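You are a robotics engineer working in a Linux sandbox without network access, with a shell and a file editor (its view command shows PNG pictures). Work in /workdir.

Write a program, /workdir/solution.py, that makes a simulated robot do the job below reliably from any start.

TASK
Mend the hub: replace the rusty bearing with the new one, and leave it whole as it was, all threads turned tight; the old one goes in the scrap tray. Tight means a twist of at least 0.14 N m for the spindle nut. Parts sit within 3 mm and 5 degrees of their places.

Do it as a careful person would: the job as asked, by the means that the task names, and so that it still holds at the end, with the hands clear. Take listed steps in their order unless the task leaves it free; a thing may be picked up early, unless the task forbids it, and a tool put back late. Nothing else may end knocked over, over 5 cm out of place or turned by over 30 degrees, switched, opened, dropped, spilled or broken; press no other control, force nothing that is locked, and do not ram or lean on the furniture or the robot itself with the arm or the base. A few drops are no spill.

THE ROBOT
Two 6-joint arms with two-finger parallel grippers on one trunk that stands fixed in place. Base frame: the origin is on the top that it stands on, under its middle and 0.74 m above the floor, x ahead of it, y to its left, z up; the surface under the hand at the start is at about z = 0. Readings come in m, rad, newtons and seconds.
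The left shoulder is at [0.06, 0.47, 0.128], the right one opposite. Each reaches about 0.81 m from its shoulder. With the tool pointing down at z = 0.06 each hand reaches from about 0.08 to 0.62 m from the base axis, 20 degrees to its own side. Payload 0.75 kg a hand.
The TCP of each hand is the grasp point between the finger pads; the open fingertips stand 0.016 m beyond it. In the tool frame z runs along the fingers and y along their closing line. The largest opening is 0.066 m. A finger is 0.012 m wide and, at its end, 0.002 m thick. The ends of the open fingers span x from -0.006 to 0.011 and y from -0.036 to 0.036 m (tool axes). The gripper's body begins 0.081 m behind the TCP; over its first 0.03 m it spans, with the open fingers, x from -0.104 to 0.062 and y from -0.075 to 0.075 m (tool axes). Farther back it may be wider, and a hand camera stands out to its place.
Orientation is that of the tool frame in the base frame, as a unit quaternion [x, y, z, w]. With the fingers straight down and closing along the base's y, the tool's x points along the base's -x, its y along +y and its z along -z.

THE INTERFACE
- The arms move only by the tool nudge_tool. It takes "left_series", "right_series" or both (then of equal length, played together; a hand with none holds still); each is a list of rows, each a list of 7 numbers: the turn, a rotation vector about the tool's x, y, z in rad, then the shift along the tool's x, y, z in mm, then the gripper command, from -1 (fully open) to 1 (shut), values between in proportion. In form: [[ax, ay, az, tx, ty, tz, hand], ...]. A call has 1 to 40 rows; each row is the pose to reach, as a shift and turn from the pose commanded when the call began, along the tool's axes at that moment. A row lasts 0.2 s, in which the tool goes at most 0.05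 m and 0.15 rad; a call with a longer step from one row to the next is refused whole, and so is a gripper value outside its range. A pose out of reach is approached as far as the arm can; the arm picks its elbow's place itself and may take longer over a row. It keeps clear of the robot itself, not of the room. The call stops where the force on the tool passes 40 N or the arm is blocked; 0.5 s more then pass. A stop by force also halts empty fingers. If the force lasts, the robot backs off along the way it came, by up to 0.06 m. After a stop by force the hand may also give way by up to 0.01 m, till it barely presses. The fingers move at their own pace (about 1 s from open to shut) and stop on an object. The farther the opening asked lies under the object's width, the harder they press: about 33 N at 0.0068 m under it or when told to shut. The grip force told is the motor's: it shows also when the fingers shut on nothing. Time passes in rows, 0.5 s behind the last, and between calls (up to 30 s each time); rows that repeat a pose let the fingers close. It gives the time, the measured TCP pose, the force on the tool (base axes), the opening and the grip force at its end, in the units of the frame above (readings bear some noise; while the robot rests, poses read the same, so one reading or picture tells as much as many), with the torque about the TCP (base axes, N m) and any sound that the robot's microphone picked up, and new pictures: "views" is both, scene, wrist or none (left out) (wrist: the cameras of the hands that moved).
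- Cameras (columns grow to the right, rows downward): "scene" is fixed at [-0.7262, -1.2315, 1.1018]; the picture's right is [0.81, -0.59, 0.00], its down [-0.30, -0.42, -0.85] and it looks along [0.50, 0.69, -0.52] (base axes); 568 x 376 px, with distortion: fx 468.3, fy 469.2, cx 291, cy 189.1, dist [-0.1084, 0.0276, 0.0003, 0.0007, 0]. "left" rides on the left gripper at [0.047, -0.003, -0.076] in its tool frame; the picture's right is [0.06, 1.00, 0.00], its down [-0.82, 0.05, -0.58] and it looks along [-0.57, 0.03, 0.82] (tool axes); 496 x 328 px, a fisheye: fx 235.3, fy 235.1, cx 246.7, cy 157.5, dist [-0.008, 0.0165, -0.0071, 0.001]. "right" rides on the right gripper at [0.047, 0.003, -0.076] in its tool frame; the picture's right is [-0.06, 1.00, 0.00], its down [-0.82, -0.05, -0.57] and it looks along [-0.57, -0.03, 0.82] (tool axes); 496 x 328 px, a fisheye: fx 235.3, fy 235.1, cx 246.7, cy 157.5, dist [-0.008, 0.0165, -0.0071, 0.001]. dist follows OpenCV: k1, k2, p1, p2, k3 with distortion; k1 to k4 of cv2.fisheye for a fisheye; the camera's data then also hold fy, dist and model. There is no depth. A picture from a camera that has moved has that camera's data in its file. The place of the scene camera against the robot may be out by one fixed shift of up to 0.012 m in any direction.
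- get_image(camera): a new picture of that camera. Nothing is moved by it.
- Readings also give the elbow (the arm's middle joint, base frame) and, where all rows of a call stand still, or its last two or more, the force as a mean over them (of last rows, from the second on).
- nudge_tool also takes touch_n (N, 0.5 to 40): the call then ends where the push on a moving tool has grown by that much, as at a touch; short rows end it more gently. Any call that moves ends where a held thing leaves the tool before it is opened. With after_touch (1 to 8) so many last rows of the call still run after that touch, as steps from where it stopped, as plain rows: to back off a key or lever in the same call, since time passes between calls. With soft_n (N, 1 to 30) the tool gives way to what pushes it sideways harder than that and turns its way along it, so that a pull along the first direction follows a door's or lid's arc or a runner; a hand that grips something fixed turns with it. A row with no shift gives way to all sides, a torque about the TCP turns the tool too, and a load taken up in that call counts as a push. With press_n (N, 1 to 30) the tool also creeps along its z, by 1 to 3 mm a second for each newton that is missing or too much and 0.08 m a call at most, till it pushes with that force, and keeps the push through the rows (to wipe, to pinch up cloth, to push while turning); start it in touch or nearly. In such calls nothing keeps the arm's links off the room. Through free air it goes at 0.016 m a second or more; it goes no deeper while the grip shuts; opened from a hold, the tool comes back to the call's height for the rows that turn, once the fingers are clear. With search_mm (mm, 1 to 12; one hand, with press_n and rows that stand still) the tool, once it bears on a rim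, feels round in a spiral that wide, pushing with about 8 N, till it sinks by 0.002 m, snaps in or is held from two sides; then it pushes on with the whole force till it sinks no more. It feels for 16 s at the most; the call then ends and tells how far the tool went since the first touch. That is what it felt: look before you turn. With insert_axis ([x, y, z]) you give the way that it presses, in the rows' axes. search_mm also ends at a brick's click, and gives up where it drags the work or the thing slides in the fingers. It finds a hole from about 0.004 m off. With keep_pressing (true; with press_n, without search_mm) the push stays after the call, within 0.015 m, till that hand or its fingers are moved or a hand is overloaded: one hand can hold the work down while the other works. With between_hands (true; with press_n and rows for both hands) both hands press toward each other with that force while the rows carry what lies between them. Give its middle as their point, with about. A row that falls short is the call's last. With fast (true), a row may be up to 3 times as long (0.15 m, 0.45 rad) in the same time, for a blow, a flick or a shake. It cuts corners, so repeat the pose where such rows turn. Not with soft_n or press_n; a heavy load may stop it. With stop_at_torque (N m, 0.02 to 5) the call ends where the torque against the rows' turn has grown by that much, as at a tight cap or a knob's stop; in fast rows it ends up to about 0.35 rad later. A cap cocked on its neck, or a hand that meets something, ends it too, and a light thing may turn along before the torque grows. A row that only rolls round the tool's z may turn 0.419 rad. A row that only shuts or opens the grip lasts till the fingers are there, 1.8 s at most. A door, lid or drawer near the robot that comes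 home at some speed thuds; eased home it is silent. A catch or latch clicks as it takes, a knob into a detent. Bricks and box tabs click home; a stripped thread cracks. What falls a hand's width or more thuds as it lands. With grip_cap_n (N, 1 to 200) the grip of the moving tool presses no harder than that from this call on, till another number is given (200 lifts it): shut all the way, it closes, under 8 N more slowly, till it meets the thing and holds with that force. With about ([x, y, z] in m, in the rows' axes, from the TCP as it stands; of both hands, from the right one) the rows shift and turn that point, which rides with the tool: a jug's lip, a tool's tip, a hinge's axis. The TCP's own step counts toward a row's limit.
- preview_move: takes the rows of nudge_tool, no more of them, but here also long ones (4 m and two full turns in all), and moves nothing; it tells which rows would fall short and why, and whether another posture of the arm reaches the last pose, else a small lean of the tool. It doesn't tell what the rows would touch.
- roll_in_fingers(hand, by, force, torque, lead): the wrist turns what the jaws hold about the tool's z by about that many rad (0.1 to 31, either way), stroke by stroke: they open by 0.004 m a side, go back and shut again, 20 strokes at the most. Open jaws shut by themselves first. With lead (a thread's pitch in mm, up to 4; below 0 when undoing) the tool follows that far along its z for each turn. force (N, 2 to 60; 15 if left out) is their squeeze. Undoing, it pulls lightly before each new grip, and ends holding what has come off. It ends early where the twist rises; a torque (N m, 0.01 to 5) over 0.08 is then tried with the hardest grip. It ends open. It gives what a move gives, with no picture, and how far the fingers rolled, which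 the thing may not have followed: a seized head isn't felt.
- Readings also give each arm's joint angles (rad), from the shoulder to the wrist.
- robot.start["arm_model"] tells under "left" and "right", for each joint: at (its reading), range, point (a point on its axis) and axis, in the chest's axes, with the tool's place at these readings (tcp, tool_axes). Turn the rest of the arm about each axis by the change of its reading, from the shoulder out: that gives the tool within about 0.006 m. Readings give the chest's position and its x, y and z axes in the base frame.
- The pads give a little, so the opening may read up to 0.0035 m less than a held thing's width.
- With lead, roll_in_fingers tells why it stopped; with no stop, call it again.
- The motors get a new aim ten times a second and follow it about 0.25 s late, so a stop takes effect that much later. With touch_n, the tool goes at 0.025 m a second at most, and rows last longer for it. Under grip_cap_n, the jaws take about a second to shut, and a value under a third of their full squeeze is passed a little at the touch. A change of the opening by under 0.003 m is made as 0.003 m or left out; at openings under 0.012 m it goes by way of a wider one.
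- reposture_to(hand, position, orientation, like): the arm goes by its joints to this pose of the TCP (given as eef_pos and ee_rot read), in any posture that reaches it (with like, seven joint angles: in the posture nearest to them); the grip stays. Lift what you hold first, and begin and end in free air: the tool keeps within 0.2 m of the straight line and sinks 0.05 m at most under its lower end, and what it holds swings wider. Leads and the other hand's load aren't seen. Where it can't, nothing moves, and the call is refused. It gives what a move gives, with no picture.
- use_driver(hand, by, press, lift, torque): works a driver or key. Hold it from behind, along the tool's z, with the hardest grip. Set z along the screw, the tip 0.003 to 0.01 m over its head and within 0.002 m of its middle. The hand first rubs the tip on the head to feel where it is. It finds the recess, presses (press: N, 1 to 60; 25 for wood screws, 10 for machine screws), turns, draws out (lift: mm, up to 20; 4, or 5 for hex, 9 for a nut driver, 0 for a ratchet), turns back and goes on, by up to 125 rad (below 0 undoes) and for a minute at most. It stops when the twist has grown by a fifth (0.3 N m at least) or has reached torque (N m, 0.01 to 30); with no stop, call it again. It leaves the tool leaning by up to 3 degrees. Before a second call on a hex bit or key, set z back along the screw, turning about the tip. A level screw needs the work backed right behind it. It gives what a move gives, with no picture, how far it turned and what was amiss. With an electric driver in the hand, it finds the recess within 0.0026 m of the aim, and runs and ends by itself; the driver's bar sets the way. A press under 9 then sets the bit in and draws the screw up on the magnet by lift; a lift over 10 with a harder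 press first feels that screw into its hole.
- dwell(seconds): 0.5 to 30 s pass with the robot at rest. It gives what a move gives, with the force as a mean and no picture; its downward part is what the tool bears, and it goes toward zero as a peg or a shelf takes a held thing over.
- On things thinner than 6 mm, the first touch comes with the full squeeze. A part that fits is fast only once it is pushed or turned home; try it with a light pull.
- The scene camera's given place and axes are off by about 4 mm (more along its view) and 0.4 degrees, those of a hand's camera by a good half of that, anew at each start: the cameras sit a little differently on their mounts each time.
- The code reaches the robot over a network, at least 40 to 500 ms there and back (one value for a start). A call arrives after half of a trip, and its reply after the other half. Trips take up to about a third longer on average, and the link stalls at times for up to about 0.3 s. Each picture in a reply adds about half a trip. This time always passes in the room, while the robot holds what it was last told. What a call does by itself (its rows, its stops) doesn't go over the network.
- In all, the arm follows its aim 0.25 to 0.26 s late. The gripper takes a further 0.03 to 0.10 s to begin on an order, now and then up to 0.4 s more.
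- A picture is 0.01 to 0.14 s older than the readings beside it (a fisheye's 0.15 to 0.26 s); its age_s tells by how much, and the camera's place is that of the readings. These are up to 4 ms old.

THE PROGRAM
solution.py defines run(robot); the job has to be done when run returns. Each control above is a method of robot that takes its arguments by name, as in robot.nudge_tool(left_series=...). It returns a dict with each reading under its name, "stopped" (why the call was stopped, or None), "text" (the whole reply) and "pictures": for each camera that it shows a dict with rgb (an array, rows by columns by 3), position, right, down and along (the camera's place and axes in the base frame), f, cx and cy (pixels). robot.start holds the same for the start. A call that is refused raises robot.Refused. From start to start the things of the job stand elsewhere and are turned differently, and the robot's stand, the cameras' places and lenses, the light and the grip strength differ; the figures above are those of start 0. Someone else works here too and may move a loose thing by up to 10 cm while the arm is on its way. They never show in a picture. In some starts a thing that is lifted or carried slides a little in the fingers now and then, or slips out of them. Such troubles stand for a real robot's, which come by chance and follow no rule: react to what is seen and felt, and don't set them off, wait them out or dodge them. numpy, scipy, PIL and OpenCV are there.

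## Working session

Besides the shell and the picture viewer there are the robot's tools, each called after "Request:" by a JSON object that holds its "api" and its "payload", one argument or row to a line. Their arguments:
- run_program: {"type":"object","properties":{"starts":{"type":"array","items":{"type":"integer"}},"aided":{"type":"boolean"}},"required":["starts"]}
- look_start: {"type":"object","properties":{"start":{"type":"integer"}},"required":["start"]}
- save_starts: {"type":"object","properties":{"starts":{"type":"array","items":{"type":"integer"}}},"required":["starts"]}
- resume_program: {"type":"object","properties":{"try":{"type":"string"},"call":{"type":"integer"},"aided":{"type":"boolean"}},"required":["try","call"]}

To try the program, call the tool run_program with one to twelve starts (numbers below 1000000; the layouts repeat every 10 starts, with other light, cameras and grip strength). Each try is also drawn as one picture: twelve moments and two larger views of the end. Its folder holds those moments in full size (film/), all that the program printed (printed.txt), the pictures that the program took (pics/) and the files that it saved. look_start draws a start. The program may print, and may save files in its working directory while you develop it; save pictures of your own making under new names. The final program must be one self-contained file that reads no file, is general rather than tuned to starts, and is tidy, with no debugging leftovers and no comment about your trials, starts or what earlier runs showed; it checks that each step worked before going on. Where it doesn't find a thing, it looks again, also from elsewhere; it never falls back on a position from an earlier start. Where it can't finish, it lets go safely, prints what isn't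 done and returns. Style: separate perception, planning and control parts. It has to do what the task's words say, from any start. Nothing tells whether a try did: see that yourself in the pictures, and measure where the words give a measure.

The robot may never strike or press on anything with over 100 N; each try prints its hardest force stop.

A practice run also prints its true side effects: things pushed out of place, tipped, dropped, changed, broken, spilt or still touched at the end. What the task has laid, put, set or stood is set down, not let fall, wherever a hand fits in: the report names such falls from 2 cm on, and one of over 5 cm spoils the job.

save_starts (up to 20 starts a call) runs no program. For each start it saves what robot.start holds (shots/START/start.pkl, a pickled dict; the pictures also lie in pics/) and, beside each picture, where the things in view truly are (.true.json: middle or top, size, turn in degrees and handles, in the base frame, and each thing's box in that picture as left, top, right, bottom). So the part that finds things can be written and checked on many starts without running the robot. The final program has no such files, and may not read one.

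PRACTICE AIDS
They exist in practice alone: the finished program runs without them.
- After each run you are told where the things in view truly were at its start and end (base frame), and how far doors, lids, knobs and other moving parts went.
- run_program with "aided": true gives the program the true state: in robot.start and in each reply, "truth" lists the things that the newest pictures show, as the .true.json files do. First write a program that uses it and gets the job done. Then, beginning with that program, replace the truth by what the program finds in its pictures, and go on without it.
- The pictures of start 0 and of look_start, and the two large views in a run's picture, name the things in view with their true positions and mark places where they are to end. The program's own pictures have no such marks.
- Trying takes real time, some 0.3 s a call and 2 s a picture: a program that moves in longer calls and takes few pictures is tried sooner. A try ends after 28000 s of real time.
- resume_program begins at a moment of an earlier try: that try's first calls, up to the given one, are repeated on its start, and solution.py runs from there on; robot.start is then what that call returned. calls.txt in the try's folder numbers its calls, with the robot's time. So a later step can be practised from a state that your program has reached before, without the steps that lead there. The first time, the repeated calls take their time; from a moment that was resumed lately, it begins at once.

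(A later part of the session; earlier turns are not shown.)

Request:
{"api": "run_program", "payload": {
  "starts": [10,11,12,13,14,15,16,17,19,20,21,22],
  "aided": true
}}

```text
start 10: the program ran to its end; ended at 486 s after 222 calls; force stops 0; side effects: hub body is still touched; picture: runs/039_start10/film.png
truly, at the start (base frame, m): new bearing middle [0.151, -0.19, 0.008], turned 143.0 degrees; four-stud hub middle [0.14, 0.05, 0.076], turned -90.0 degrees; red grease cap middle [0.14, 0.05, 0.125], turned -90.0 degrees; scrap tray top [0.054, 0.26, 0.004], turned -103.0 degrees; hub leaflet middle [0.447, 0.123, 0.133], turned -99.0 degrees; scrap tray middle [0.054, 0.26, 0.014], turned -103.0 degrees
truly, at the end (base frame, m): new bearing middle [0.151, -0.19, 0.008], turned 143.0 degrees; four-stud hub middle [0.14, 0.05, 0.087], turned -94.0 degrees; small outer bearing middle [0.14, 0.051, 0.114], turned -94.0 degrees; spindle washer middle [0.24, 0.239, 0.002], turned -154.0 degrees; spindle nut middle [0.182, 0.2, 0.008], turned 127.0 degrees; red grease cap middle [0.258, 0.129, 0.018], turned 168.0 degrees; scrap tray top [0.054, 0.26, 0.004], turned -103.0 degrees; scrap tray middle [0.054, 0.26, 0.014], turned -103.0 degrees; hub leaflet middle [0.447, 0.123, 0.133], turned -99.0 degrees
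=== TROUBLE 4 222 the hands were stopped with the hub

start 11: the program ran to its end; ended at 1119 s after 623 calls; force stops 0; side effects: none; picture: runs/039_start11/film.png
truly, at the start (base frame, m): new bearing middle [0.027, -0.176, 0.008], turned -72.0 degrees; four-stud hub middle [0.14, -0.05, 0.076], turned -90.0 degrees; red grease cap middle [0.14, -0.05, 0.125], turned -90.0 degrees; scrap tray top [0.164, 0.168, 0.004], turned -91.0 degrees; hub leaflet middle [0.416, 0.058, 0.133], turned -98.0 degrees; scrap tray middle [0.164, 0.168, 0.014], turned -91.0 degrees
truly, at the end (base frame, m): four-stud hub middle [0.14, -0.05, 0.076], turned -94.0 degrees; small outer bearing middle [0.14, -0.05, 0.098], turned -90.0 degrees; spindle washer middle [0.14, -0.05, 0.108], turned 78.0 degrees; spindle nut middle [0.14, -0.05, 0.118], turned 137.0 degrees; red grease cap middle [0.14, -0.05, 0.125], turned 92.0 degrees; rusty bearing middle [0.168, 0.163, 0.012], turned -81.0 degrees; scrap tray top [0.164, 0.168, 0.004], turned -91.0 degrees; scrap tray middle [0.164, 0.168, 0.014], turned -91.0 degrees; hub leaflet middle [0.416, 0.058, 0.133], turned -98.0 degrees
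=== finished 623

start 12: the program ran to its end; ended at 1257 s after 685 calls; force stops 0; side effects: none; picture: runs/039_start12/film.png
truly, at the start (base frame, m): new bearing middle [0.181, 0.196, 0.008], turned 2.0 degrees; four-stud hub middle [0.16, 0.05, 0.076], turned 90.0 degrees; red grease cap middle [0.16, 0.05, 0.125], turned 90.0 degrees; scrap tray top [0.132, -0.114, 0.004], turned 97.0 degrees
truly, at the end (base frame, m): four-stud hub middle [0.161, 0.049, 0.076], turned 93.0 degrees; red grease cap middle [0.161, 0.049, 0.125], turned 76.0 degrees; rusty bearing middle [0.124, -0.119, 0.012], turned 105.0 degrees; scrap tray top [0.129, -0.116, 0.004], turned 95.0 degrees; scrap tray middle [0.129, -0.116, 0.014], turned 95.0 degrees
=== finished 685

start 13: the program ran to its end; ended at 1005 s after 474 calls; force stops 0; side effects: hub body is still touched; picture: runs/039_start13/film.png
truly, at the start (base frame, m): new bearing middle [0.212, 0.185, 0.008], turned 31.0 degrees; four-stud hub middle [0.16, 0.05, 0.076], turned 90.0 degrees; red grease cap middle [0.16, 0.05, 0.125], turned 90.0 degrees; scrap tray top [0.024, -0.187, 0.004], turned 101.0 degrees; scrap tray middle [0.024, -0.187, 0.014], turned 101.0 degrees
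truly, at the end (base frame, m): new bearing middle [0.16, 0.05, 0.053], turned -76.0 degrees; bearing spacer middle [0.16, 0.05, 0.075], turned 104.0 degrees; four-stud hub middle [0.217, -0.074, 0.036], turned 86.0 degrees; small outer bearing middle [0.217, -0.074, 0.058], turned 86.0 degrees; spindle washer middle [0.011, 0.169, 0.002], turned 170.0 degrees; spindle nut middle [0.3, 0.158, 0.008], turned 87.0 degrees; red grease cap middle [0.089, 0.178, 0.018], turned -36.0 degrees; rusty bearing middle [0.025, -0.193, 0.012], turned 109.0 degrees; scrap tray top [0.024, -0.186, 0.004], turned 101.0 degrees; scrap tray middle [0.024, -0.186, 0.014], turned 101.0 degrees; hub leaflet middle [-0.182, 0.161, 0.133], turned 90.0 degrees
=== TROUBLE 9 474 a stud of the hub is not in the fingers

start 14: the program ran to its end; ended at 996 s after 517 calls; force stops 0; side effects: none; picture: runs/039_start14/film.png
truly, at the start (base frame, m): new bearing middle [0.132, -0.12, 0.008], turned 32.0 degrees; four-stud hub middle [0.14, 0.05, 0.076], turned -90.0 degrees; red grease cap middle [0.14, 0.05, 0.125], turned -90.0 degrees; scrap tray top [0.085, 0.246, 0.004], turned -79.0 degrees; hub leaflet middle [0.388, 0.146, 0.133], turned -81.0 degrees; scrap tray middle [0.085, 0.246, 0.014], turned -79.0 degrees
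truly, at the end (base frame, m): four-stud hub middle [0.14, 0.05, 0.076], turned -88.0 degrees; small outer bearing middle [0.14, 0.05, 0.098], turned -79.0 degrees; spindle washer middle [0.14, 0.05, 0.108], turned -115.0 degrees; spindle nut middle [-0.071, 0.2, 0.008], turned 75.0 degrees; red grease cap middle [0.201, 0.168, 0.018], turned -152.0 degrees; rusty bearing middle [0.083, 0.244, 0.012], turned -96.0 degrees; scrap tray top [0.085, 0.246, 0.004], turned -79.0 degrees; scrap tray middle [0.085, 0.246, 0.014], turned -79.0 degrees; hub leaflet middle [0.388, 0.146, 0.133], turned -81.0 degrees
=== TROUBLE 11 517 the left arm was stopped on its way: stopped in row 6 (left hand): the held thing left the tool; the commanded pose is now the measured one

start 15: the program ran to its end; ended at 943 s after 514 calls; force stops 0; side effects: hub body is still touched; hub washer is still touched; picture: runs/039_start15/film.png
truly, at the start (base frame, m): new bearing middle [0.183, -0.159, 0.008], turned 12.0 degrees; four-stud hub middle [0.14, 0.05, 0.076], turned -90.0 degrees; red grease cap middle [0.14, 0.05, 0.125], turned -90.0 degrees; scrap tray top [0.086, 0.222, 0.004], turned -100.0 degrees; hub leaflet middle [0.417, 0.171, 0.133], turned -105.0 degrees; scrap tray middle [0.086, 0.222, 0.014], turned -100.0 degrees
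truly, at the end (base frame, m): four-stud hub middle [0.14, 0.05, 0.076], turned -95.0 degrees; small outer bearing middle [0.14, 0.05, 0.098], turned -95.0 degrees; spindle washer middle [0.14, 0.049, 0.119], turned 138.0 degrees; spindle nut middle [0.219, 0.26, 0.008], turned -10.0 degrees; red grease cap middle [0.21, 0.182, 0.018], turned -167.0 degrees; rusty bearing middle [0.083, 0.228, 0.012], turned -98.0 degrees; scrap tray top [0.086, 0.222, 0.004], turned -100.0 degrees; scrap tray middle [0.086, 0.222, 0.014], turned -100.0 degrees; hub leaflet middle [0.417, 0.171, 0.133], turned -105.0 degrees
=== TROUBLE 10 514 the washer does not go down the spindle

start 16: the program ran to its end; ended at 896 s after 436 calls; force stops 1, the hardest at 40 N; side effects: hub body is still touched; picture: runs/039_start16/film.png
truly, at the start (base frame, m): new bearing middle [0.143, -0.106, 0.008], turned 159.0 degrees; four-stud hub middle [0.14, 0.05, 0.076], turned -90.0 degrees; red grease cap middle [0.14, 0.05, 0.125], turned -90.0 degrees; scrap tray top [0.069, 0.278, 0.004], turned -91.0 degrees; hub leaflet middle [0.432, 0.073, 0.133], turned -101.0 degrees; scrap tray middle [0.069, 0.278, 0.014], turned -91.0 degrees
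truly, at the end (base frame, m): new bearing middle [0.14, 0.05, 0.053], turned -164.0 degrees; bearing spacer middle [0.14, 0.05, 0.075], turned -109.0 degrees; four-stud hub middle [0.199, 0.17, 0.103], turned -91.0 degrees; small outer bearing middle [0.2, 0.168, 0.125], turned -91.0 degrees; spindle washer middle [0.241, 0.353, 0.002], turned 30.0 degrees; spindle nut middle [0.202, 0.296, 0.008], turned 4.0 degrees; red grease cap middle [0.014, 0.142, 0.018], turned 114.0 degrees; rusty bearing middle [0.069, 0.278, 0.012], turned -101.0 degrees; scrap tray top [0.069, 0.278, 0.004], turned -91.0 degrees; scrap tray middle [0.069, 0.278, 0.014], turned -91.0 degrees; hub leaflet middle [0.432, 0.073, 0.133], turned -101.0 degrees
=== TROUBLE 9 436 the hands were stopped with the hub

start 17: the program ran to its end; ended at 1179 s after 650 calls; force stops 0; side effects: none; picture: runs/039_start17/film.png
truly, at the start (base frame, m): new bearing middle [0.247, -0.062, 0.008], turned 151.0 degrees; four-stud hub middle [0.14, 0.05, 0.076], turned -90.0 degrees; red grease cap middle [0.14, 0.05, 0.125], turned -90.0 degrees; scrap tray top [0.178, 0.32, 0.004], turned -70.0 degrees; scrap tray middle [0.178, 0.32, 0.014], turned -70.0 degrees; hub leaflet middle [0.427, 0.148, 0.133], turned -85.0 degrees
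truly, at the end (base frame, m): four-stud hub middle [0.139, 0.051, 0.076], turned -97.0 degrees; small outer bearing middle [0.14, 0.05, 0.098], turned -97.0 degrees; red grease cap middle [0.139, 0.051, 0.125], turned -45.0 degrees; rusty bearing middle [0.179, 0.323, 0.012], turned -79.0 degrees; scrap tray top [0.178, 0.319, 0.004], turned -70.0 degrees; scrap tray middle [0.178, 0.319, 0.014], turned -70.0 degrees; hub leaflet middle [0.427, 0.148, 0.133], turned -85.0 degrees
=== finished 650

start 19: the program ran to its end; ended at 390 s after 220 calls; force stops 0; side effects: hub body is still touched; hub body does not stay where it was left; picture: runs/039_start19/film.png
truly, at the start (base frame, m): new bearing middle [0.158, -0.238, 0.008], turned -88.0 degrees; four-stud hub middle [0.14, 0.05, 0.076], turned -90.0 degrees; red grease cap middle [0.14, 0.05, 0.125], turned -90.0 degrees; scrap tray top [0.194, 0.287, 0.004], turned -74.0 degrees; hub leaflet middle [0.393, 0.109, 0.133], turned -90.0 degrees; scrap tray middle [0.194, 0.287, 0.014], turned -74.0 degrees
truly, at the end (base frame, m): new bearing middle [0.158, -0.238, 0.008], turned -88.0 degrees; four-stud hub middle [0.142, 0.048, 0.124], turned -79.0 degrees; small outer bearing middle [0.141, 0.039, 0.144], turned -79.0 degrees; spindle washer middle [0.053, 0.266, 0.002], turned -88.0 degrees; spindle nut middle [0.005, 0.173, 0.008], turned -89.0 degrees; red grease cap middle [0.074, 0.186, 0.018], turned 141.0 degrees; scrap tray top [0.194, 0.287, 0.004], turned -74.0 degrees; hub leaflet middle [0.393, 0.109, 0.133], turned -90.0 degrees; scrap tray middle [0.194, 0.287, 0.014], turned -74.0 degrees
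=== TROUBLE 4 220 the hands were stopped with the hub

start 20: the program ran to its end; ended at 1470 s after 666 calls; force stops 0; side effects: none; picture: runs/039_start20/film.png
truly, at the start (base frame, m): new bearing middle [0.151, -0.19, 0.008], turned 143.0 degrees; four-stud hub middle [0.14, 0.05, 0.076], turned -90.0 degrees; red grease cap middle [0.14, 0.05, 0.125], turned -90.0 degrees; scrap tray top [0.054, 0.26, 0.004], turned -103.0 degrees; hub leaflet middle [0.447, 0.123, 0.133], turned -99.0 degrees; scrap tray middle [0.054, 0.26, 0.014], turned -103.0 degrees
truly, at the end (base frame, m): four-stud hub middle [0.141, 0.05, 0.076], turned -90.0 degrees; red grease cap middle [0.141, 0.05, 0.125], turned 145.0 degrees; rusty bearing middle [0.052, 0.256, 0.012], turned -104.0 degrees; scrap tray top [0.054, 0.26, 0.004], turned -103.0 degrees; scrap tray middle [0.054, 0.26, 0.014], turned -103.0 degrees; hub leaflet middle [0.447, 0.123, 0.133], turned -99.0 degrees
=== finished 666

start 21: the program ran to its end; ended at 642 s after 383 calls; force stops 0; side effects: none; picture: runs/039_start21/film.png
truly, at the start (base frame, m): new bearing middle [0.027, -0.176, 0.008], turned -72.0 degrees; four-stud hub middle [0.14, -0.05, 0.076], turned -90.0 degrees; red grease cap middle [0.14, -0.05, 0.125], turned -90.0 degrees; scrap tray top [0.164, 0.168, 0.004], turned -91.0 degrees; hub leaflet middle [0.416, 0.058, 0.133], turned -98.0 degrees; scrap tray middle [0.164, 0.168, 0.014], turned -91.0 degrees
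truly, at the end (base frame, m): new bearing middle [-0.002, -0.084, 0.008], turned -67.0 degrees; bearing spacer middle [0.254, -0.246, 0.014], turned -43.0 degrees; four-stud hub middle [0.166, -0.173, 0.036], turned -91.0 degrees; small outer bearing middle [0.166, -0.173, 0.058], turned -80.0 degrees; spindle washer middle [0.244, -0.317, 0.002], turned -26.0 degrees; spindle nut middle [0.176, -0.296, 0.008], turned -6.0 degrees; red grease cap middle [0.029, -0.267, 0.018], turned -69.0 degrees; rusty bearing middle [0.167, 0.165, 0.012], turned -85.0 degrees; scrap tray top [0.164, 0.168, 0.004], turned -91.0 degrees; scrap tray middle [0.164, 0.168, 0.014], turned -91.0 degrees; hub leaflet middle [0.416, 0.058, 0.133], turned -98.0 degrees
=== TROUBLE 7 383 the new bearing could not be picked up

start 22: the program ran to its end; ended at 1203 s after 633 calls; force stops 0; side effects: none; picture: runs/039_start22/film.png
truly, at the start (base frame, m): new bearing middle [0.181, 0.196, 0.008], turned 2.0 degrees; four-stud hub middle [0.16, 0.05, 0.076], turned 90.0 degrees; red grease cap middle [0.16, 0.05, 0.125], turned 90.0 degrees; scrap tray top [0.132, -0.114, 0.004], turned 97.0 degrees; scrap tray middle [0.132, -0.114, 0.014], turned 97.0 degrees
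truly, at the end (base frame, m): four-stud hub middle [0.161, 0.051, 0.076], turned 92.0 degrees; red grease cap middle [0.161, 0.051, 0.125], turned 75.0 degrees; rusty bearing middle [0.127, -0.118, 0.012], turned 104.0 degrees; scrap tray top [0.132, -0.114, 0.004], turned 97.0 degrees; scrap tray middle [0.132, -0.114, 0.014], turned 97.0 degrees
=== finished 633
```

```bash
cd /workdir; for s in 10 19; do echo "--- $s"; tail -32 runs/039_start$s/trace.txt | cut -c1-260; done
```

```text
--- 10
 193   > stand_by left
 195   > map_bench
 195    > survey
 197     > stand_by left
 201     > stand_by right
 203     ~ find_tray pic 203 P([ 52.7 258.5   0. ] tilt 0.0 yaw 79 s1.21) 
 203    < survey (   )
 203    > spotted (   ) new bearing
 203     ~ find_loose pic 203 P([ 547.8 -164.1   -0.6] tilt 0.0 yaw 0 s0.29) 
 203     ~ find_loose pic 203 P([ 95.3 299.2  -0.1] tilt 0.0 yaw 0 s0.24) 
 203     ~ find_loose pic 203 P([ 152.7 -190.7   -1.5] tilt 0.0 yaw 0 s0.71) new bearing d[ 1.7 -0.7 -1.5] t0 y143.0
 203     ~ find_loose pic 203 P([ 139.7 -189.9   -0.3] tilt 0.0 yaw 0 s0.63) new bearing d[-11.3   0.1  -0.3] t0 y143.0
 203    < spotted P([ 152.7 -190.7    0. ] tilt 0.0 yaw 0 s0.00)
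 203    > plan_hub
 203   > lift_hub
 203    > grip_hub P([139.9  52.2  40. ] tilt 0.0 yaw -44 s0.00)
 206     . settle n3  l [104.1  92.3 166.6] off[-0.1 -0.7  0.6] F[ 0. -1.  6.] Tz-0.15 w0.0660
 207     ~ fit_hub pic 207 P([141.3  53.8  39.4] tilt 0.4 yaw -45 s0.62) our-stud hub d[ 1.3  3.8 -0.6] t0 y-91.0
 210     . settle n3  r [178.9  11.6 166.6] off[ 1.8 -0.   0.6] F[0. 1. 4.] Tz0.06 w0.0660
 211     ~ fit_hub pic 211 P([137.5  51.6  40.1] tilt 0.4 yaw -44 s0.64) our-stud hub d[-2.5  1.6  0.1] t0 y-91.0
 212     . settle n1  l [105.3  94.9 121.4] off[-0.7  0.8  0.8] F[ 0. -1.  6.] Tz-0.14 w0.0235
 213     ~ fit_hub pic 213 P([143.1  53.8  40. ] tilt 0.7 yaw -43 s0.56) our-stud hub d[ 3.1  3.8 -0. ] t0 y-91.0
 214     . settle n1  r [175.7  10.6 120.3] off[-0.2 -0.6 -0.7] F[0. 1. 4.] Tz0.05 w0.0238
 215     ~ fit_hub pic 215 P([136.5  51.9  40.7] tilt 0.2 yaw -44 s0.54) our-stud hub d[-3.5  1.9  0.7] t0 y-91.0
 217     . settle n2  l [106.2  93.3  91.8] off[-0.6  0.2  0.7] F[ 2. -0.  6.] Tz-0.18 w0.0235
 218     . settle n1  r [175.   11.2  91.9] off[0.6 0.1 0.4] F[0. 2. 5.] Tz0.08 w0.0238
 219     . jaws n1  l [106.8  93.4  91.1] off[0.  0.3 0. ] F[ 1. -0.  8.] Tz-0.15 w0.0110
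 220     . jaws n1  r [174.2  10.9  90.6] off[-0.2 -0.2 -0.9] F[ 0. -0.  6.] Tz0.09 w0.0110
 220    < grip_hub {left:[-0.5, -0.5, 0.2] right:[0.2, 0.2, 0.9]}
 221    . carry n1  l [107.6  95.3  92.3] off[ 0.8  1.9 -8.8] F[  3.  -6. -16.] Tz0.01 w0.0110 r [171.6   9.2  91.6] off[-2.6 -1.7 -9. ] F[ -0.   7. -13.] Tz-0.03 w0.0110
 222    !! stopped in row 6 (left hand): the held thing left the tool; the commanded pose is now the measured one stopped in row 6 (left hand): the held thing left the tool; the commanded pose is now the measured one
=== TROUBLE 4 222 the hands were stopped with the hub
--- 19
 194    > survey
 196     > stand_by left
 200     > stand_by right
 202     ~ find_tray pic 202 P([188.  288.5   0. ] tilt 0.0 yaw 108 s1.16) 
 202    < survey (   )
 202    > spotted (   ) new bearing
 202     ~ find_loose pic 202 P([205.7 356.2   0.1] tilt 0.0 yaw -0 s0.31) 
 202     ~ find_loose pic 202 P([246.  251.1   0.2] tilt 0.0 yaw -0 s0.28) 
 202     ~ find_loose pic 202 P([ 134.  -246.6   -0.3] tilt 0.0 yaw -0 s0.61) 
 202     ~ find_loose pic 202 P([ 160.3 -242.4   -1.8] tilt 0.0 yaw 0 s0.55) new bearing d[ 2.3 -4.4 -1.8] t0 y-88.0
 202    < spotted P([ 134.  -246.6    0. ] tilt 0.0 yaw -0 s0.00)
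 202    > plan_hub
 202   > lift_hub
 202    > grip_hub P([138.2  45.9  40. ] tilt 0.0 yaw -44 s0.00)
 204     . settle n2  l [174.4  87.6 168.3] off[-0.2 -0.4  2.3] F[-0. -1.  6.] Tz-0.12 w0.0660
 205     ~ fit_hub pic 205 P([139.7  46.   39.2] tilt 0.9 yaw -44 s0.60) our-stud hub d[-0.3 -5.  -0.8] t0 y-90.0
 207     . settle n2  r [104.6   3.3 166.5] off[ 0.8 -0.3  1.1] F[2. 1. 4.] Tz0.14 w0.0660
 208     ~ fit_hub pic 208 P([139.8  43.6  40.2] tilt 0.3 yaw 36 s0.53) our-stud hub d[-0.2 -7.4  0.2] t0 y-90.0
 209     . settle n1  l [177.1  86.7 121.2] off[2.  0.2 0.2] F[ 2. -1.  5.] Tz-0.19 w0.0242
 210     ~ fit_hub pic 210 P([140.2  46.1  39.4] tilt 1.2 yaw -42 s0.52) our-stud hub d[ 0.2 -4.9 -0.6] t0 y-90.0
 211     . settle n1  r [100.    9.5 120.8] off[ 0.1  0.7 -0.6] F[1. 1. 5.] Tz0.16 w0.0238
 212     ~ fit_hub pic 212 P([141.3  44.3  39.9] tilt 0.8 yaw 37 s0.49) our-stud hub d[ 1.3 -6.7 -0.1] t0 y-90.0
 213     . settle n1  l [175.6  88.4  91.8] off[0.4 0.6 0.5] F[ 1. -2.  5.] Tz-0.17 w0.0242
 214     . settle n1  r [99.9  7.1 90.5] off[-0.8 -0.3  0.4] F[0. 1. 5.] Tz0.16 w0.0238
 215     . jaws n1  l [175.7  88.6  91.1] off[ 0.5  0.8 -0.2] F[ 1. -0.  7.] Tz-0.25 w0.0110
 216     . jaws n1  r [103.    7.6  89.2] off[ 2.3  0.2 -0.9] F[2. 4. 8.] Tz0.14 w0.0110
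 216    < grip_hub {left:[-0.5, -0.8, 0.2] right:[-2.3, -0.2, 0.9]}
 217    . carry n1  l [173.   89.9  92.8] off[-2.7  1.3 -8.3] F[  1.  -7. -15.] Tz0.20 w0.0110 r [103.3   5.7  92.3] off[ 0.3 -1.9 -6.9] F[  2.   4. -14.] Tz-0.14 w0.0110
 218    . carry n1  l [173.9  91.  111.1] off[ -4.7   3.5 -13.3] F[ -1.  -2. -18.] Tz0.11 w0.0110 r [103.1   7.1 110.1] off[  0.6  -2.2 -11. ] F[  1.   1. -13.] Tz-0.17 w0.0110
 219    . carry n1  l [177.3  88.8 140. ] off[ -3.4   3.3 -14.4] F[ -2.   2. -16.] Tz-0.02 w0.0110 r [103.3   7.1 137.9] off[  1.2  -2.3 -12.3] F[  2.  -2. -14.] Tz-0.31 w0.0110
 220    !! stopped in row 6 (right hand): the held thing left the tool; the commanded pose is now the measured one stopped in row 6 (right hand): the held thing left the tool; the commanded pose is now the measured one
=== TROUBLE 4 220 the hands were stopped with the hub
```

```bash
cd /workdir; for s in 13 16; do echo "--- $s"; awk '/=== step 9/{p=1} p' runs/039_start$s/trace.txt | cut -c1-260; done
```

```text
--- 13
=== step 9 after call 451 time 951.1
 451  > refit_hub
 451   > grip_hub P([219.7 -69.7   0. ] tilt 0.0 yaw 43 s0.00)
 451    > stand_by left
 457    . settle n4  l [257.8 -29.5 124.6] off[-0.3  0.2 -1.4] F[ 1. -3.  5.] Tz-0.07 w0.0658
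 458    ~ fit_hub pic 458 P([216.9 -67.7   1.3] tilt 0.6 yaw 38 s0.48) our-stud hub d[-1.1  5.3  1.3] t0 y86.0
 460    . settle n2  r [ 181.9 -110.5  126.8] off[-1.2 -0.9  0.8] F[-0.  1.  5.] Tz0.14 w0.0658
 461    ~ fit_hub pic 461 P([219.5 -67.3  -0.8] tilt 0.3 yaw 40 s0.46) our-stud hub d[ 1.5  5.7 -0.8] t0 y86.0
 462    . settle n1  l [258.5 -30.3  84.5] off[1.3 1.6 1.5] F[ 2. -3.  5.] Tz-0.10 w0.0244
 463    ~ fit_hub pic 463 P([216.2 -67.7   1.9] tilt 0.3 yaw -22 s0.44) our-stud hub d[-1.8  5.3  1.9] t0 y86.0
 464    . settle n1  r [ 182.6 -105.    79.1] off[ 1.7 -0.2 -1.2] F[2. 1. 4.] Tz0.11 w0.0244
 465    ~ fit_hub pic 465 P([220.6 -67.4  -0.9] tilt 0.4 yaw 41 s0.43) our-stud hub d[ 2.6  5.6 -0.9] t0 y86.0
 470    . settle n5  l [238.  -12.6  50.4] off[ 2.3  2.6 -2.8] F[ 5. -4. 11.] Tz-0.31 w0.0246
 472    . settle n2  r [ 183.3 -105.7   50.9] off[0.5 0.2 0.3] F[0. 2. 5.] Tz0.14 w0.0244
 473    . jaws n1  l [238.1 -12.8  50.3] off[ 2.4  2.4 -2.9] F[ 5. -3.  9.] Tz-0.65 w0.0000
 474    . jaws n1  r [ 182.  -106.2   49.3] off[-0.8 -0.3 -1.3] F[-1.  0.  9.] Tz0.24 w0.0110
=== TROUBLE 9 474 a stud of the hub is not in the fingers
--- 16
=== step 9 after call 412 time 842.0
 412  > refit_hub
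 412   > grip_hub P([201.4 169.    0. ] tilt 0.0 yaw -43 s0.00)
 412    > stand_by left
 416    . settle n2  l [165.1 208.7 125. ] off[-0.2 -0.8 -1. ] F[2. 0. 7.] Tz-0.21 w0.0658
 417    ~ fit_hub pic 417 P([202.3 170.4   0.7] tilt 0.5 yaw -39 s0.55) our-stud hub d[ 1.3 -0.6  0.7] t0 y-86.0
 420    . settle n3  r [238.8 128.7 123.7] off[-0.6  0.2 -2.3] F[1. 4. 5.] Tz0.01 w0.0658
 421    ~ fit_hub pic 421 P([196.6 170.5  -1.6] tilt 0.2 yaw -41 s0.58) our-stud hub d[-4.4 -0.5 -1.6] t0 y-86.0
 422    . settle n1  l [163.8 207.7  82.6] off[-0.1  0.9  0.5] F[3. 0. 8.] Tz-0.16 w0.0237
 423    ~ fit_hub pic 423 P([203.5 170.6   0.5] tilt 0.6 yaw -39 s0.51) our-stud hub d[ 2.5 -0.4  0.5] t0 y-86.0
 424    . settle n1  r [237.4 131.5  79. ] off[ 1.3 -0.7 -0.6] F[2. 6. 4.] Tz0.06 w0.0242
 425    ~ fit_hub pic 425 P([194.7 170.   -1. ] tilt 0.5 yaw -41 s0.52) our-stud hub d[-6.3 -1.  -1. ] t0 y-86.0
 427    . settle n2  l [165.1 208.   52.2] off[-0.2  0.7  0.3] F[ 1. -0.  6.] Tz-0.18 w0.0237
 430    . settle n3  r [233.3 131.6  50.1] off[ 0.  -0.2 -0.6] F[1. 5. 5.] Tz0.05 w0.0242
 431    . jaws n1  l [165.  209.8  50.3] off[-0.3  2.5 -1.6] F[-3.  4.  2.] Tz0.25 w0.0110
 432    . jaws n1  r [233.  130.8  48.3] off[-0.3 -1.  -2.4] F[ -4. -12.   2.] Tz-0.07 w0.0112
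 432   < grip_hub {left:[0.1, -2.2, 1.6] right:[0.7, 0.8, 2.2]}
 433   . carry n1  l [162.8 211.9  55.5] off[-2.2  2.1 -6.8] F[  1.  -6. -18.] Tz0.06 w0.0110 r [228.8 129.7  49.9] off[ -4.2  -1.1 -10.4] F[ -1.   2. -12.] Tz-0.03 w0.0110
 434   . carry n1  l [164.3 210.5  84.4] off[-2.5  2.3 -7.7] F[  2.  -3. -18.] Tz0.26 w0.0110 r [233.  129.5  78. ] off[ -4.6  -1.9 -15.7] F[ -3.  -1. -14.] Tz-0.01 w0.0110
 435   . carry n1  l [166.3 212.1 118. ] off[-4.4  1.1 -9.7] F[  0.  -5. -19.] Tz-0.01 w0.0110 r [234.9 128.8 110.2] off[ -1.6  -1.2 -24.8] F[  3.  12. -13.] Tz-0.05 w0.0110
 436   !! stopped in row 3 (right hand): the force on the tool passed its limit at 40 N (the readings are from after the stop); the commanded pose is now the measured one stopped in row 3 (right hand): the force on the tool passed its limit at 40 N (the readin
=== TROUBLE 9 436 the hands were stopped with the hub
```

```bash
cd /workdir; awk '/=== step 11/{p=1} p' runs/039_start14/trace.txt | cut -c1-220; echo; awk '/=== step 10/{p=1} p' runs/039_start15/trace.txt | cut -c1-250 | tail -48
```

```text
=== step 11 after call 502 time 969.2
 502  > fit_nut
 502   > pick_up left nut
 506    . settle n1  l [-25.6 189.5  79.1] off[1.5 0.7 1.9] F[-0. -2.  6.] Tz0.00 w0.0655
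 507    ~ fit pic 507 P([-30.6 189.7   0.9] tilt 0.1 yaw 13 s0.68) spindle nut d[1.4 3.7 0.9] t0 y74.0
 508    . settle n1  l [-28.3 189.5  43. ] off[-0.1  0.5  0.1] F[ 0. -3.  6.] Tz-0.11 w0.0655
 509    ~ fit pic 509 P([-30.3 189.8   0.3] tilt 0.1 yaw 13 s0.63) spindle nut d[1.7 3.8 0.3] t0 y74.0
 514    . settle n5  l [-28.4 189.9  21.4] off[-0.4  0.6 -0.2] F[-1. -2.  6.] Tz-0.01 w0.0554
 515    . jaws n1  l [-28.3 190.2  20.9] off[-0.3  0.9 -0.7] F[-2. -5. 14.] Tz-0.06 w0.0277
 516   > run_nut_on
 516    > bring_over left 0.13 0.1893
 517     !! stopped in row 6 (left hand): the held thing left the tool; the commanded pose is now the measured one heard: thud stopped in row 6 (left hand): the held thing left the tool; the commanded pose is now the mea
=== TROUBLE 11 517 the left arm was stopped on its way: stopped in row 6 (left hand): the held thing left the tool; the commanded pose is now the measured one

=== step 10 after call 473 time 805.3
 473  > fit_washer
 473   > fit_ring washer
 473    > pick_up left washer
 475     . settle n2  l [210.7 333.1  64.6] off[-0.2 -0.2  0.3] F[-0. -1.  6.] Tz0.09 w0.0660
 476     ~ fit pic 476 P([210.6 330.3   0.1] tilt 0.1 yaw -0 s0.90) indle washer d[ 1.6  0.3 -0.4] t0 y-83.0
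 477     . settle n1  l [211.4 332.3  29.4] off[ 0.2 -0.4  0.3] F[ 2. -0.  7.] Tz0.07 w0.0660
 478     ~ fit pic 478 P([210.3 329.2   0.3] tilt 0.2 yaw -0 s0.88) indle washer d[ 1.3 -0.8 -0.2] t0 y-83.0
 480     . settle n2  l [210.5 331.8  24.7] off[-0.5  0.1  0.4] F[ 0. -0.  6.] Tz0.08 w0.0580
 481       .. l [210.3 332.1  22. ] off[-0.7  0.4  0.7] F[ 0. -1.  6.] Tz0.08 w0.0580
 482       .. l [210.8 331.7  18.9] off[-0.2 -0.   0.6] F[ 0. -2.  6.] Tz0.09 w0.0580
 483       .. l [211.  331.4  17.5] off[-0.  -0.3  2.2] F[ 1. -0. 25.] Tz-0.07 w0.0583
 483     . lower n3 True l [211.  331.4  17.5] off[-0.  -0.3  2.2] F[ 1. -0. 25.] Tz-0.07 w0.0583
 484     . ease n1  l [210.9 331.4  17.5] off[-0.1  0.   0. ] F[-2.  0.  2.] Tz-0.13 w0.0583
 485     . jaws n1  l [209.1 331.8  17.4] off[-1.9  0.4 -0.1] F[-0. -2.  4.] Tz-0.01 w0.0315
 486    > bring_over left 0.13
 490     . settle n1  l [142.8  47.  148.2] off[ 0.7 -0.2  2.2] F[ 1. -3.  5.] Tz0.02 w0.0312
 490     > gauge left
 491      ~ fit pic 491 P([142.4  50.4 132.2] tilt 0.3 yaw -156 s0.48) indle washer d[1.4 0.4 1.7] t1 y125.0
 494     . settle n3  l [142.5  45.9 145.2] off[ 0.5 -0.1 -1. ] F[ 0. -0.  5.] Tz-0.02 w0.0312
 494    > slide_down left 0.106
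 495       .. l [142.4  45.8 142. ] off[ 0.4 -0.2 -1.2] F[ 0. -3.  6.] Tz0.04 w0.0312
 496       .. l [142.3  45.5 139.8] off[ 0.3 -0.5 -0.4] F[ 1. -2.  5.] Tz0.02 w0.0312
 497       .. l [142.3  45.5 138.7] off[ 0.3 -0.5  1.5] F[1. 0. 8.] Tz-0.01 w0.0312
 498       .. l [141.8  46.1 135.1] off[-0.2  0.1  0.9] F[-1. -1.  8.] Tz-0.01 w0.0310
 499       .. l [141.8  46.2 134.4] off[-0.2  0.2  3.2] F[ 1. -2. 17.] Tz0.00 w0.0310
 499     . lower n5 True l [141.8  46.2 134.4] off[-0.2  0.2  3.2] F[ 1. -2. 17.] Tz0.00 w0.0310
 500     !! None the left tool went since the first touch: [0.0002, -0.0023, -0.0027]
 501       .. l [141.8  44.  131.8] off[0.1 0.  3. ] F[ -1. -12.  15.] Tz0.06 w0.0305
 502       .. l [141.8  44.1 131.8] off[0.1 0.1 6. ] F[ -2. -11.  18.] Tz0.01 w0.0305
 503       .. l [141.7  44.2 131.8] off[0.  0.2 9. ] F[-1. -9. 22.] Tz0.02 w0.0305
 503     . lower n3 True l [141.7  44.2 131.8] off[0.  0.2 9. ] F[-1. -9. 22.] Tz0.02 w0.0305
 504     !! None the left tool went since the first touch: [0.0001, -0.001, -0.0012]
 505       .. l [141.9  43.4 130.8] off[0. 0. 3.] F[ -0. -10.  18.] Tz0.05 w0.0305
 506       .. l [141.8  43.4 130.8] off[-0.1  0.   6. ] F[-1. -9. 21.] Tz0.03 w0.0305
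 507       .. l [141.8  43.5 130.8] off[-0.1  0.1  9. ] F[-1. -6. 23.] Tz0.03 w0.0305
 507     . lower n3 True l [141.8  43.5 130.8] off[-0.1  0.1  9. ] F[-1. -6. 23.] Tz0.03 w0.0305
 508     !! None the left tool went since the first touch: [0.0002, -0.0021, -0.0025]
 509       .. l [141.9  41.3 128.2] off[0. 0. 3.] F[ 1.  6. 12.] Tz-0.03 w0.0305
 510       .. l [141.9  41.3 128.2] off[0. 0. 6.] F[ 2. -0. 22.] Tz0.02 w0.0305
 510     . lower n2 True l [141.9  41.3 128.2] off[0. 0. 6.] F[ 2. -0. 22.] Tz0.02 w0.0305
 511     !! None the left tool went since the first touch: [0.0002, -0.0005, -0.001]
 512       .. l [142.   40.6 127.1] off[-0.1  0.   3. ] F[  5. -11.  17.] Tz0.06 w0.0305
 513       .. l [142.   40.6 127.1] off[-0.1  0.   6. ] F[  4. -10.  22.] Tz0.06 w0.0305
 513     . lower n2 True l [142.   40.6 127.1] off[-0.1  0.   6. ] F[  4. -10.  22.] Tz0.06 w0.0305
 514     !! None the left tool went since the first touch: [0.0001, -0.0006, -0.0008]
=== TROUBLE 10 514 the washer does not go down the spindle
```

```bash
cd /workdir; awk '/=== step 7/{p=1} p' runs/039_start21/trace.txt | cut -c1-200; ls runs/039_start10/film runs/039_start19/film
```

```text
=== step 7 after call 312 time 552.5
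 312  > fit_fresh
 312   > calibrate_on_fixture right
 312    > stand_by left
 322    . settle n5  r [136.3 -50.9 160.1] off[-0.  -0.5  0. ] F[0. 2. 5.] Tz-0.06 w0.0661
 323    ~ fit_fixture pic 323 P([136.8 -53.1   0.2] tilt 0.1 yaw 92 s0.54) 
 326    . settle n3  r [137.2 -50.9 159.1] off[ 0.3 -0.4 -1.1] F[ 0. -0.  3.] Tz0.01 w0.0661
 327    ~ fit_fixture pic 327 P([135.4 -53.8  -0.5] tilt 0.3 yaw 92 s0.57) 
 327   > pick_up right new bearing
 331    . settle n1  r [  26.2 -180.7   77.1] off[ 1.5 -1.   0.1] F[0. 1. 6.] Tz-0.04 w0.0661
 332    ~ fit pic 332 P([  56.7 -161.6    0.9] tilt 0.0 yaw -0 s0.12) 
 332    > seek right new bearing
 333     . settle n1  r [  23.2 -180.7  213.3] off[-1.5 -1.  -2.7] F[ 1.  0. -7.] Tz0.01 w0.0661
 334     > spotted () new bearing
 334      ~ find_loose pic 334 P([ -7.5 -83.7  -0.6] tilt 0.0 yaw 0 s0.47) new bearing d[-5.5  0.3 -0.6] t0 y-67.0
 334     < spotted P([ -7.5 -83.7   0. ] tilt 0.0 yaw 0 s0.00)
 339    . settle n2  r [ -9.5 -82.3  77.4] off[ 0.1 -0.1  0.4] F[-0.  2.  5.] Tz-0.04 w0.0661
 340    ~ fit pic 340 P([ -6.8 -84.8   0.2] tilt 0.1 yaw 0 s0.46) new bearing d[-4.8 -0.8  0.2] t0 y-67.0
 345    . settle n5  r [ -9.6 -83.2  76.2] off[-0.7  0.1 34. ] F[-0.  2.  4.] Tz-0.07 w0.0661
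 346    ~ fit pic 346 P([ -6.9 -84.9   0.2] tilt 0.2 yaw 0 s0.51) new bearing d[-4.9 -0.9  0.2] t0 y-67.0
 351    . settle n5  r [ -9.6 -83.7  75.5] off[-0.7 -0.3 54.8] F[-0.  0.  4.] Tz-0.02 w0.0661
 352    . jaws n1  r [-10.  -84.1  75.1] off[-1.1 -0.7 54.4] F[-1. -2.  2.] Tz0.00 w0.0000
 353    . jaws n1  r [ -9.7 -84.1  74.9] off[-0.8 -0.7 54.2] F[ 1. -4.  1.] Tz0.01 w0.0661
 354    . settle n1  r [-10.1 -82.8  78.8] off[-1.2  0.6  1.6] F[ 0. -1. -8.] Tz0.06 w0.0661
 355    ~ fit pic 355 P([ -6.9 -84.9   1. ] tilt 0.1 yaw 0 s0.48) new bearing d[-4.9 -0.9  1. ] t0 y-67.0
 360    . settle n5  r [-10.7 -79.9  78.3] off[-1.8  3.5 35.3] F[-1.  5.  4.] Tz0.01 w0.0661
 361    ~ fit pic 361 P([ -6.5 -84.9   0.6] tilt 0.1 yaw 0 s0.47) new bearing d[-4.5 -0.9  0.6] t0 y-67.0
 366    . settle n5  r [-10.9 -80.4  77.4] off[-2.4  3.1 56.2] F[-1.  2.  3.] Tz-0.02 w0.0661
 367    . jaws n1  r [-10.7 -81.   76.5] off[-2.2  2.5 55.3] F[-0. -2.  0.] Tz0.03 w0.0000
 368    . jaws n1  r [-10.8 -81.2  76.5] off[-2.3  2.3 55.3] F[-1. -4. -0.] Tz0.00 w0.0655
 369    . settle n1  r [-10.3 -82.7  78.6] off[-1.8  0.8  0.9] F[-2.  2. -6.] Tz0.02 w0.0655
 370    ~ fit pic 370 P([ -6.7 -84.9   1.9] tilt 0.2 yaw 0 s0.48) new bearing d[-4.7 -0.9  1.9] t0 y-67.0
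 375    . settle n5  r [ -8.5 -82.2  74.9] off[ 0.3  1.2 31. ] F[0. 1. 4.] Tz-0.05 w0.0655
 376    ~ fit pic 376 P([ -6.8 -85.1   0.7] tilt 0.1 yaw 0 s0.48) new bearing d[-4.8 -1.1  0.7] t0 y-67.0
 381    . settle n5  r [ -8.4 -82.8  73.8] off[ 0.5  0.8 52.6] F[0. 0. 3.] Tz-0.01 w0.0655
 382    . jaws n1  r [ -8.2 -82.4  73.4] off[ 0.7  1.2 52.2] F[0. 2. 4.] Tz-0.02 w0.0000
 383    . jaws n1  r [ -8.2 -82.4  73.4] off[ 0.7  1.2 52.2] F[-0. -1.  0.] Tz0.01 w0.0655
=== TROUBLE 7 383 the new bearing could not be picked up
runs/039_start10/film:
00_0s.png
01_28s.png
02_52s.png
03_87s.png
04_116s.png
05_146s.png
06_173s.png
07_217s.png
08_270s.png
09_333s.png
10_393s.png
11_486s.png

runs/039_start19/film:
00_0s.png
01_24s.png
02_43s.png
03_73s.png
04_93s.png
05_120s.png
06_145s.png
07_181s.png
08_214s.png
09_266s.png
10_313s.png
11_390s.png
```

```bash
cd /workdir; for r in runs/038_start*/printed.txt runs/039_start*/trace.txt; do echo -n "$r: "; awk '/slide_down .* 0.106/{p=1;next} /let_go|TROUBLE/{p=0} p' $r | awk '/!!/{printf " SEARCH"; next} /\.\. /{gsub(/[][]/," "); printf " %s/%s", $6, $14}' | cut -c1-200; echo; done; ls runs/039_start15/pics | tail -8; cat dev/mont.py
```

```text
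runs/038_start0/printed.txt:  142.6/5. 140.5/4. 138.5/7. 135.6/8. 134.4/12. SEARCH

runs/038_start1/printed.txt:  144.3/4. 140.9/5. 139./8. 137.3/8. 135.6/15. SEARCH 128.3/16. 128.1/20. 126.3/20. 125.4/22. SEARCH

runs/038_start2/printed.txt:  143.1/4. 140.7/4. 137.8/5. 135.2/5. 133.1/5. 129.9/5. 126./4. 122.5/4. 122.2/16.

runs/038_start3/printed.txt:  142.9/5. 139.7/5. 139./10. 134.4/5. 131.7/6. 127.8/6. 125.1/6. 123.9/13.

runs/038_start4/printed.txt:  142.4/5. 138.9/6. 137.4/8. 133.6/5. 131./7. 127.7/7. 125.2/7. 124.5/12. 124.2/15.

runs/038_start5/printed.txt:  142.9/5. 140.1/6. 136.7/5. 134.1/5. 130.2/6. 127./5. 124.2/4. 123.2/15.

runs/038_start6/printed.txt:  142.1/5. 139.6/7. 136.9/11. 135.1/14. SEARCH 125./10. 124.1/14. 123.9/23.

runs/038_start7/printed.txt:  143.4/6. 140.2/6. 137.5/5. 134.5/5. 130.5/5. 127.5/6. 126.3/6. 123.6/5. 123.1/16.

runs/038_start8/printed.txt:  142.3/6. 140.2/5. 136.9/6. 133.4/5. 131.2/5. 127.6/5. 124.6/4. 123.2/15.

runs/038_start9/printed.txt:  141.7/5. 139.4/6. 136.9/5. 133.5/5. 130.1/4. 127.2/5. 124.2/5. 123.7/12.

runs/039_start10/trace.txt: 
runs/039_start11/trace.txt:  142.7/5. 141./5. 137.6/7. 135.5/7. 131.7/6. 128.9/5. 126.9/8. 126./11. 124.2/17.

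runs/039_start12/trace.txt:  142.4/4. 140.5/4. 137.7/7. 135.7/9. 133.5/13. SEARCH

runs/039_start13/trace.txt: 
runs/039_start14/trace.txt:  142.7/6. 140.8/5. 138.3/8. 135.5/8. 134.3/13. SEARCH 133./19. 132.8/22. 131./24. SEARCH

runs/039_start15/trace.txt:  142./6. 139.8/5. 138.7/8. 135.1/8. 134.4/17. SEARCH 131.8/15. 131.8/18. 131.8/22. SEARCH 130.8/18. 130.8/21. 130.8/23. SEARCH 128.2/12. 128.2/22. SEARCH 127.1/17. 127.1/22. SEARCH

runs/039_start16/trace.txt: 
runs/039_start17/trace.txt:  143.1/6. 139.6/6. 137.7/7. 134.1/6. 130.8/6. 127.6/5. 125./6. 123.5/12.

runs/039_start19/trace.txt: 
runs/039_start20/trace.txt:  143.3/5. 141./5. 137.8/5. 134.4/6. 130.6/5. 128.1/4. 125.7/6. 123./14.

runs/039_start21/trace.txt: 
runs/039_start22/trace.txt:  143.1/6. 139.2/5. 137.1/4. 134.7/6. 131.5/6. 128.9/5. 125.7/4. 123./4. 122.6/16.

487_right.json
487_right.png
529_left.json
529_left.png
531_left.json
531_left.png
545_left.json
545_left.png
import sys, cv2, numpy as np, os
def mont(files, out, cols=3, scale=1., rot=False, crop=None):
    ims=[]
    for f in files:
        im=cv2.imread(f) if isinstance(f,str) else f
        if crop: im=im[crop[1]:crop[3],crop[0]:crop[2]]
        if rot: im=im[::-1,::-1]
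        im=cv2.resize(im,None,fx=scale,fy=scale,interpolation=cv2.INTER_CUBIC)
        if isinstance(f,str): cv2.putText(im,os.path.basename(f)[:-4],(3,14),0,0.5,(0,255,255),1)
        ims.append(im)
    h=max(i.shape[0] for i in ims); w=max(i.shape[1] for i in ims)
    ims=[cv2.copyMakeBorder(i,0,h-i.shape[0],0,w-i.shape[1],0) for i in ims]
    while len(ims)%cols: ims.append(ims[0]*0)
    cv2.imwrite(out,np.vstack([np.hstack(ims[i:i+cols]) for i in range(0,len(ims),cols)]))
if __name__=='__main__':
    import argparse
    a=argparse.ArgumentParser(); a.add_argument('files',nargs='+'); a.add_argument('-o',default='/workdir/tmp/m.png'); a.add_argument('-c',type=int,default=3); a.add_argument('-s',type=float,default=1); a.add_argument('-r',action='store_true'); a.add_argument('--crop',type=int,nargs=4)
    a=a.parse_args(); mont(a.files,a.o,a.c,a.s,a.r,a.crop)
```

```bash
cd /workdir; grep -E "fit_fixture|gauge" -A0 runs/039_start15/trace.txt | head -30; ls runs/039_start15/pics | grep png | tr '\n' ' '
```

```text
  69    > gauge left
--
 172    > gauge left
--
 202    > gauge left
--
 269    ~ fit_fixture pic 269 P([140.5  50.2   0.7] tilt 0.5 yaw 2 s0.68) 
--
 272    ~ fit_fixture pic 272 P([142.4  49.2  -0.8] tilt 0.2 yaw 92 s0.66) 
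--
 280    > gauge left
--
 300    ~ fit_fixture pic 300 P([141.3  49.5   0.1] tilt 0.2 yaw 2 s0.68) 
--
 305    ~ fit_fixture pic 305 P([141.8  49.5  -0.2] tilt 0.1 yaw 3 s0.66) 
--
 313    > gauge left
--
 336    ~ fit_fixture pic 336 P([142.8  48.4   3.2] tilt 0.6 yaw 92 s0.71) 
--
 339    ~ fit_fixture pic 339 P([141.7  49.6  -0. ] tilt 0.1 yaw 92 s0.69) 
--
 355    > gauge right
--
 393     > gauge left
--
 490     > gauge left
000_left.png 000_right.png 000_scene.png 005_left.png 012_left.png 015_left.png 020_right.png 023_right.png 027_left.png 029_left.png 032_right.png 034_right.png 041_right.png 043_right.png 076_left.png 079_left.png 090_left.png 112_left.png 208_left.png 241_left.png 258_left.png 260_left.png 262_right.png 264_right.png 269_left.png 272_right.png 274_left.png 276_right.png 312_left.png 315_left.png 324_left.png 345_left.png 350_left.png 359_left.png 383_right.png 386_right.png 391_right.png 393_right.png 404_right.png 433_left.png 435_left.png 444_left.png 480_left.png 483_right.png 485_left.png 487_right.png 529_left.png 531_left.png 545_left.png 
```

```bash
cd /workdir/runs/039_start15/pics; python3 /workdir/dev/mont.py 315_left.png 350_left.png 444_left.png 545_left.png -c 2 -s 3.2 --crop 160 70 340 230
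```

```text
(no output)
```

View /workdir/tmp/m.png

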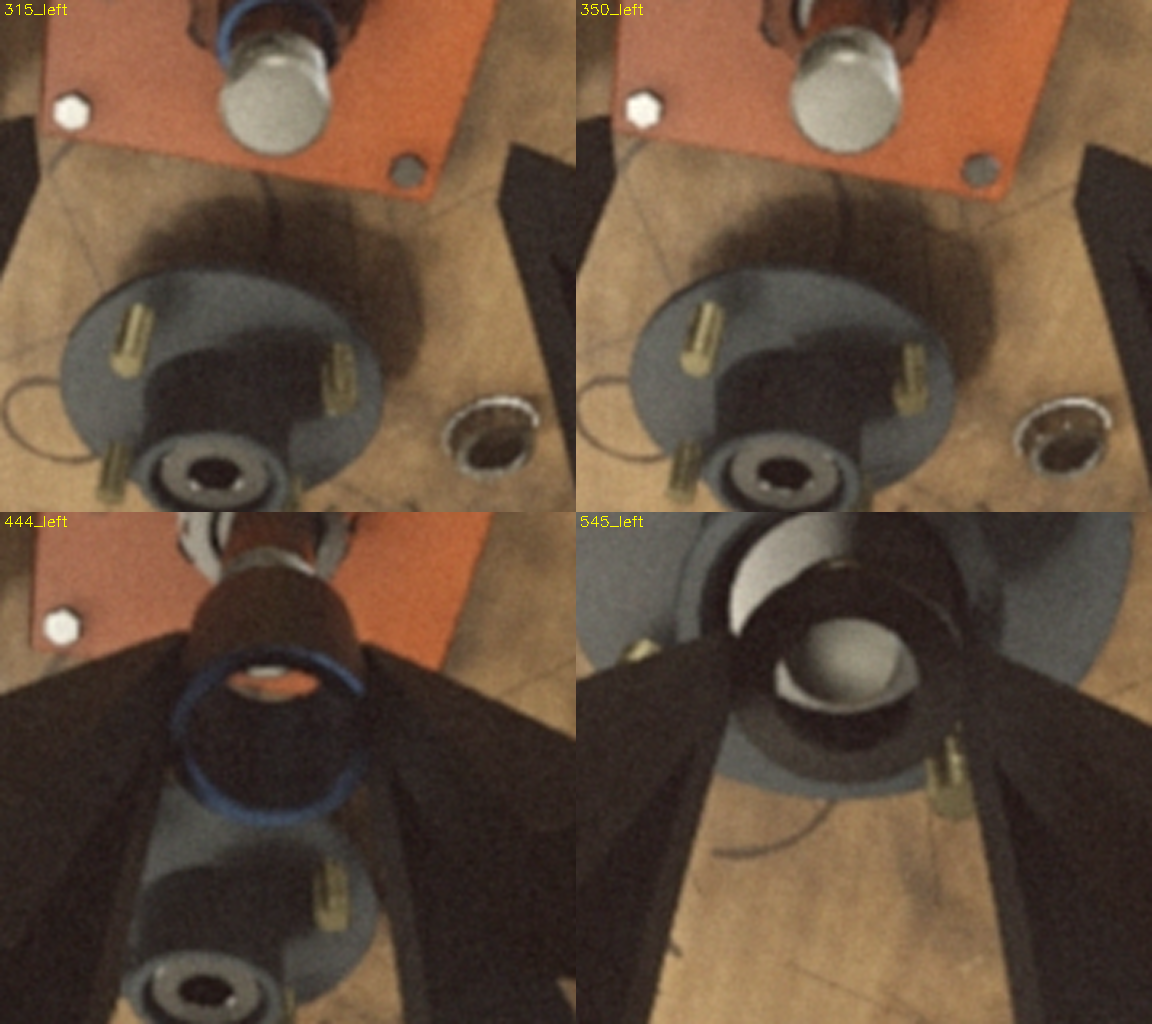

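```bash
cd /workdir; cat > solution.py <<'E'
import numpy as np
def run(robot):
    r=robot.start
    print(r['text'][:1500])
    for c in ('left','right','scene'):
        p=robot.get_image(camera=c)
    for t in p.get('truth',[]):
        if 'hub' in t['name'] or 'outer' in t['name']: print({k:v for k,v in t.items() if k!='box'})
E
```

```text
(no output)
```

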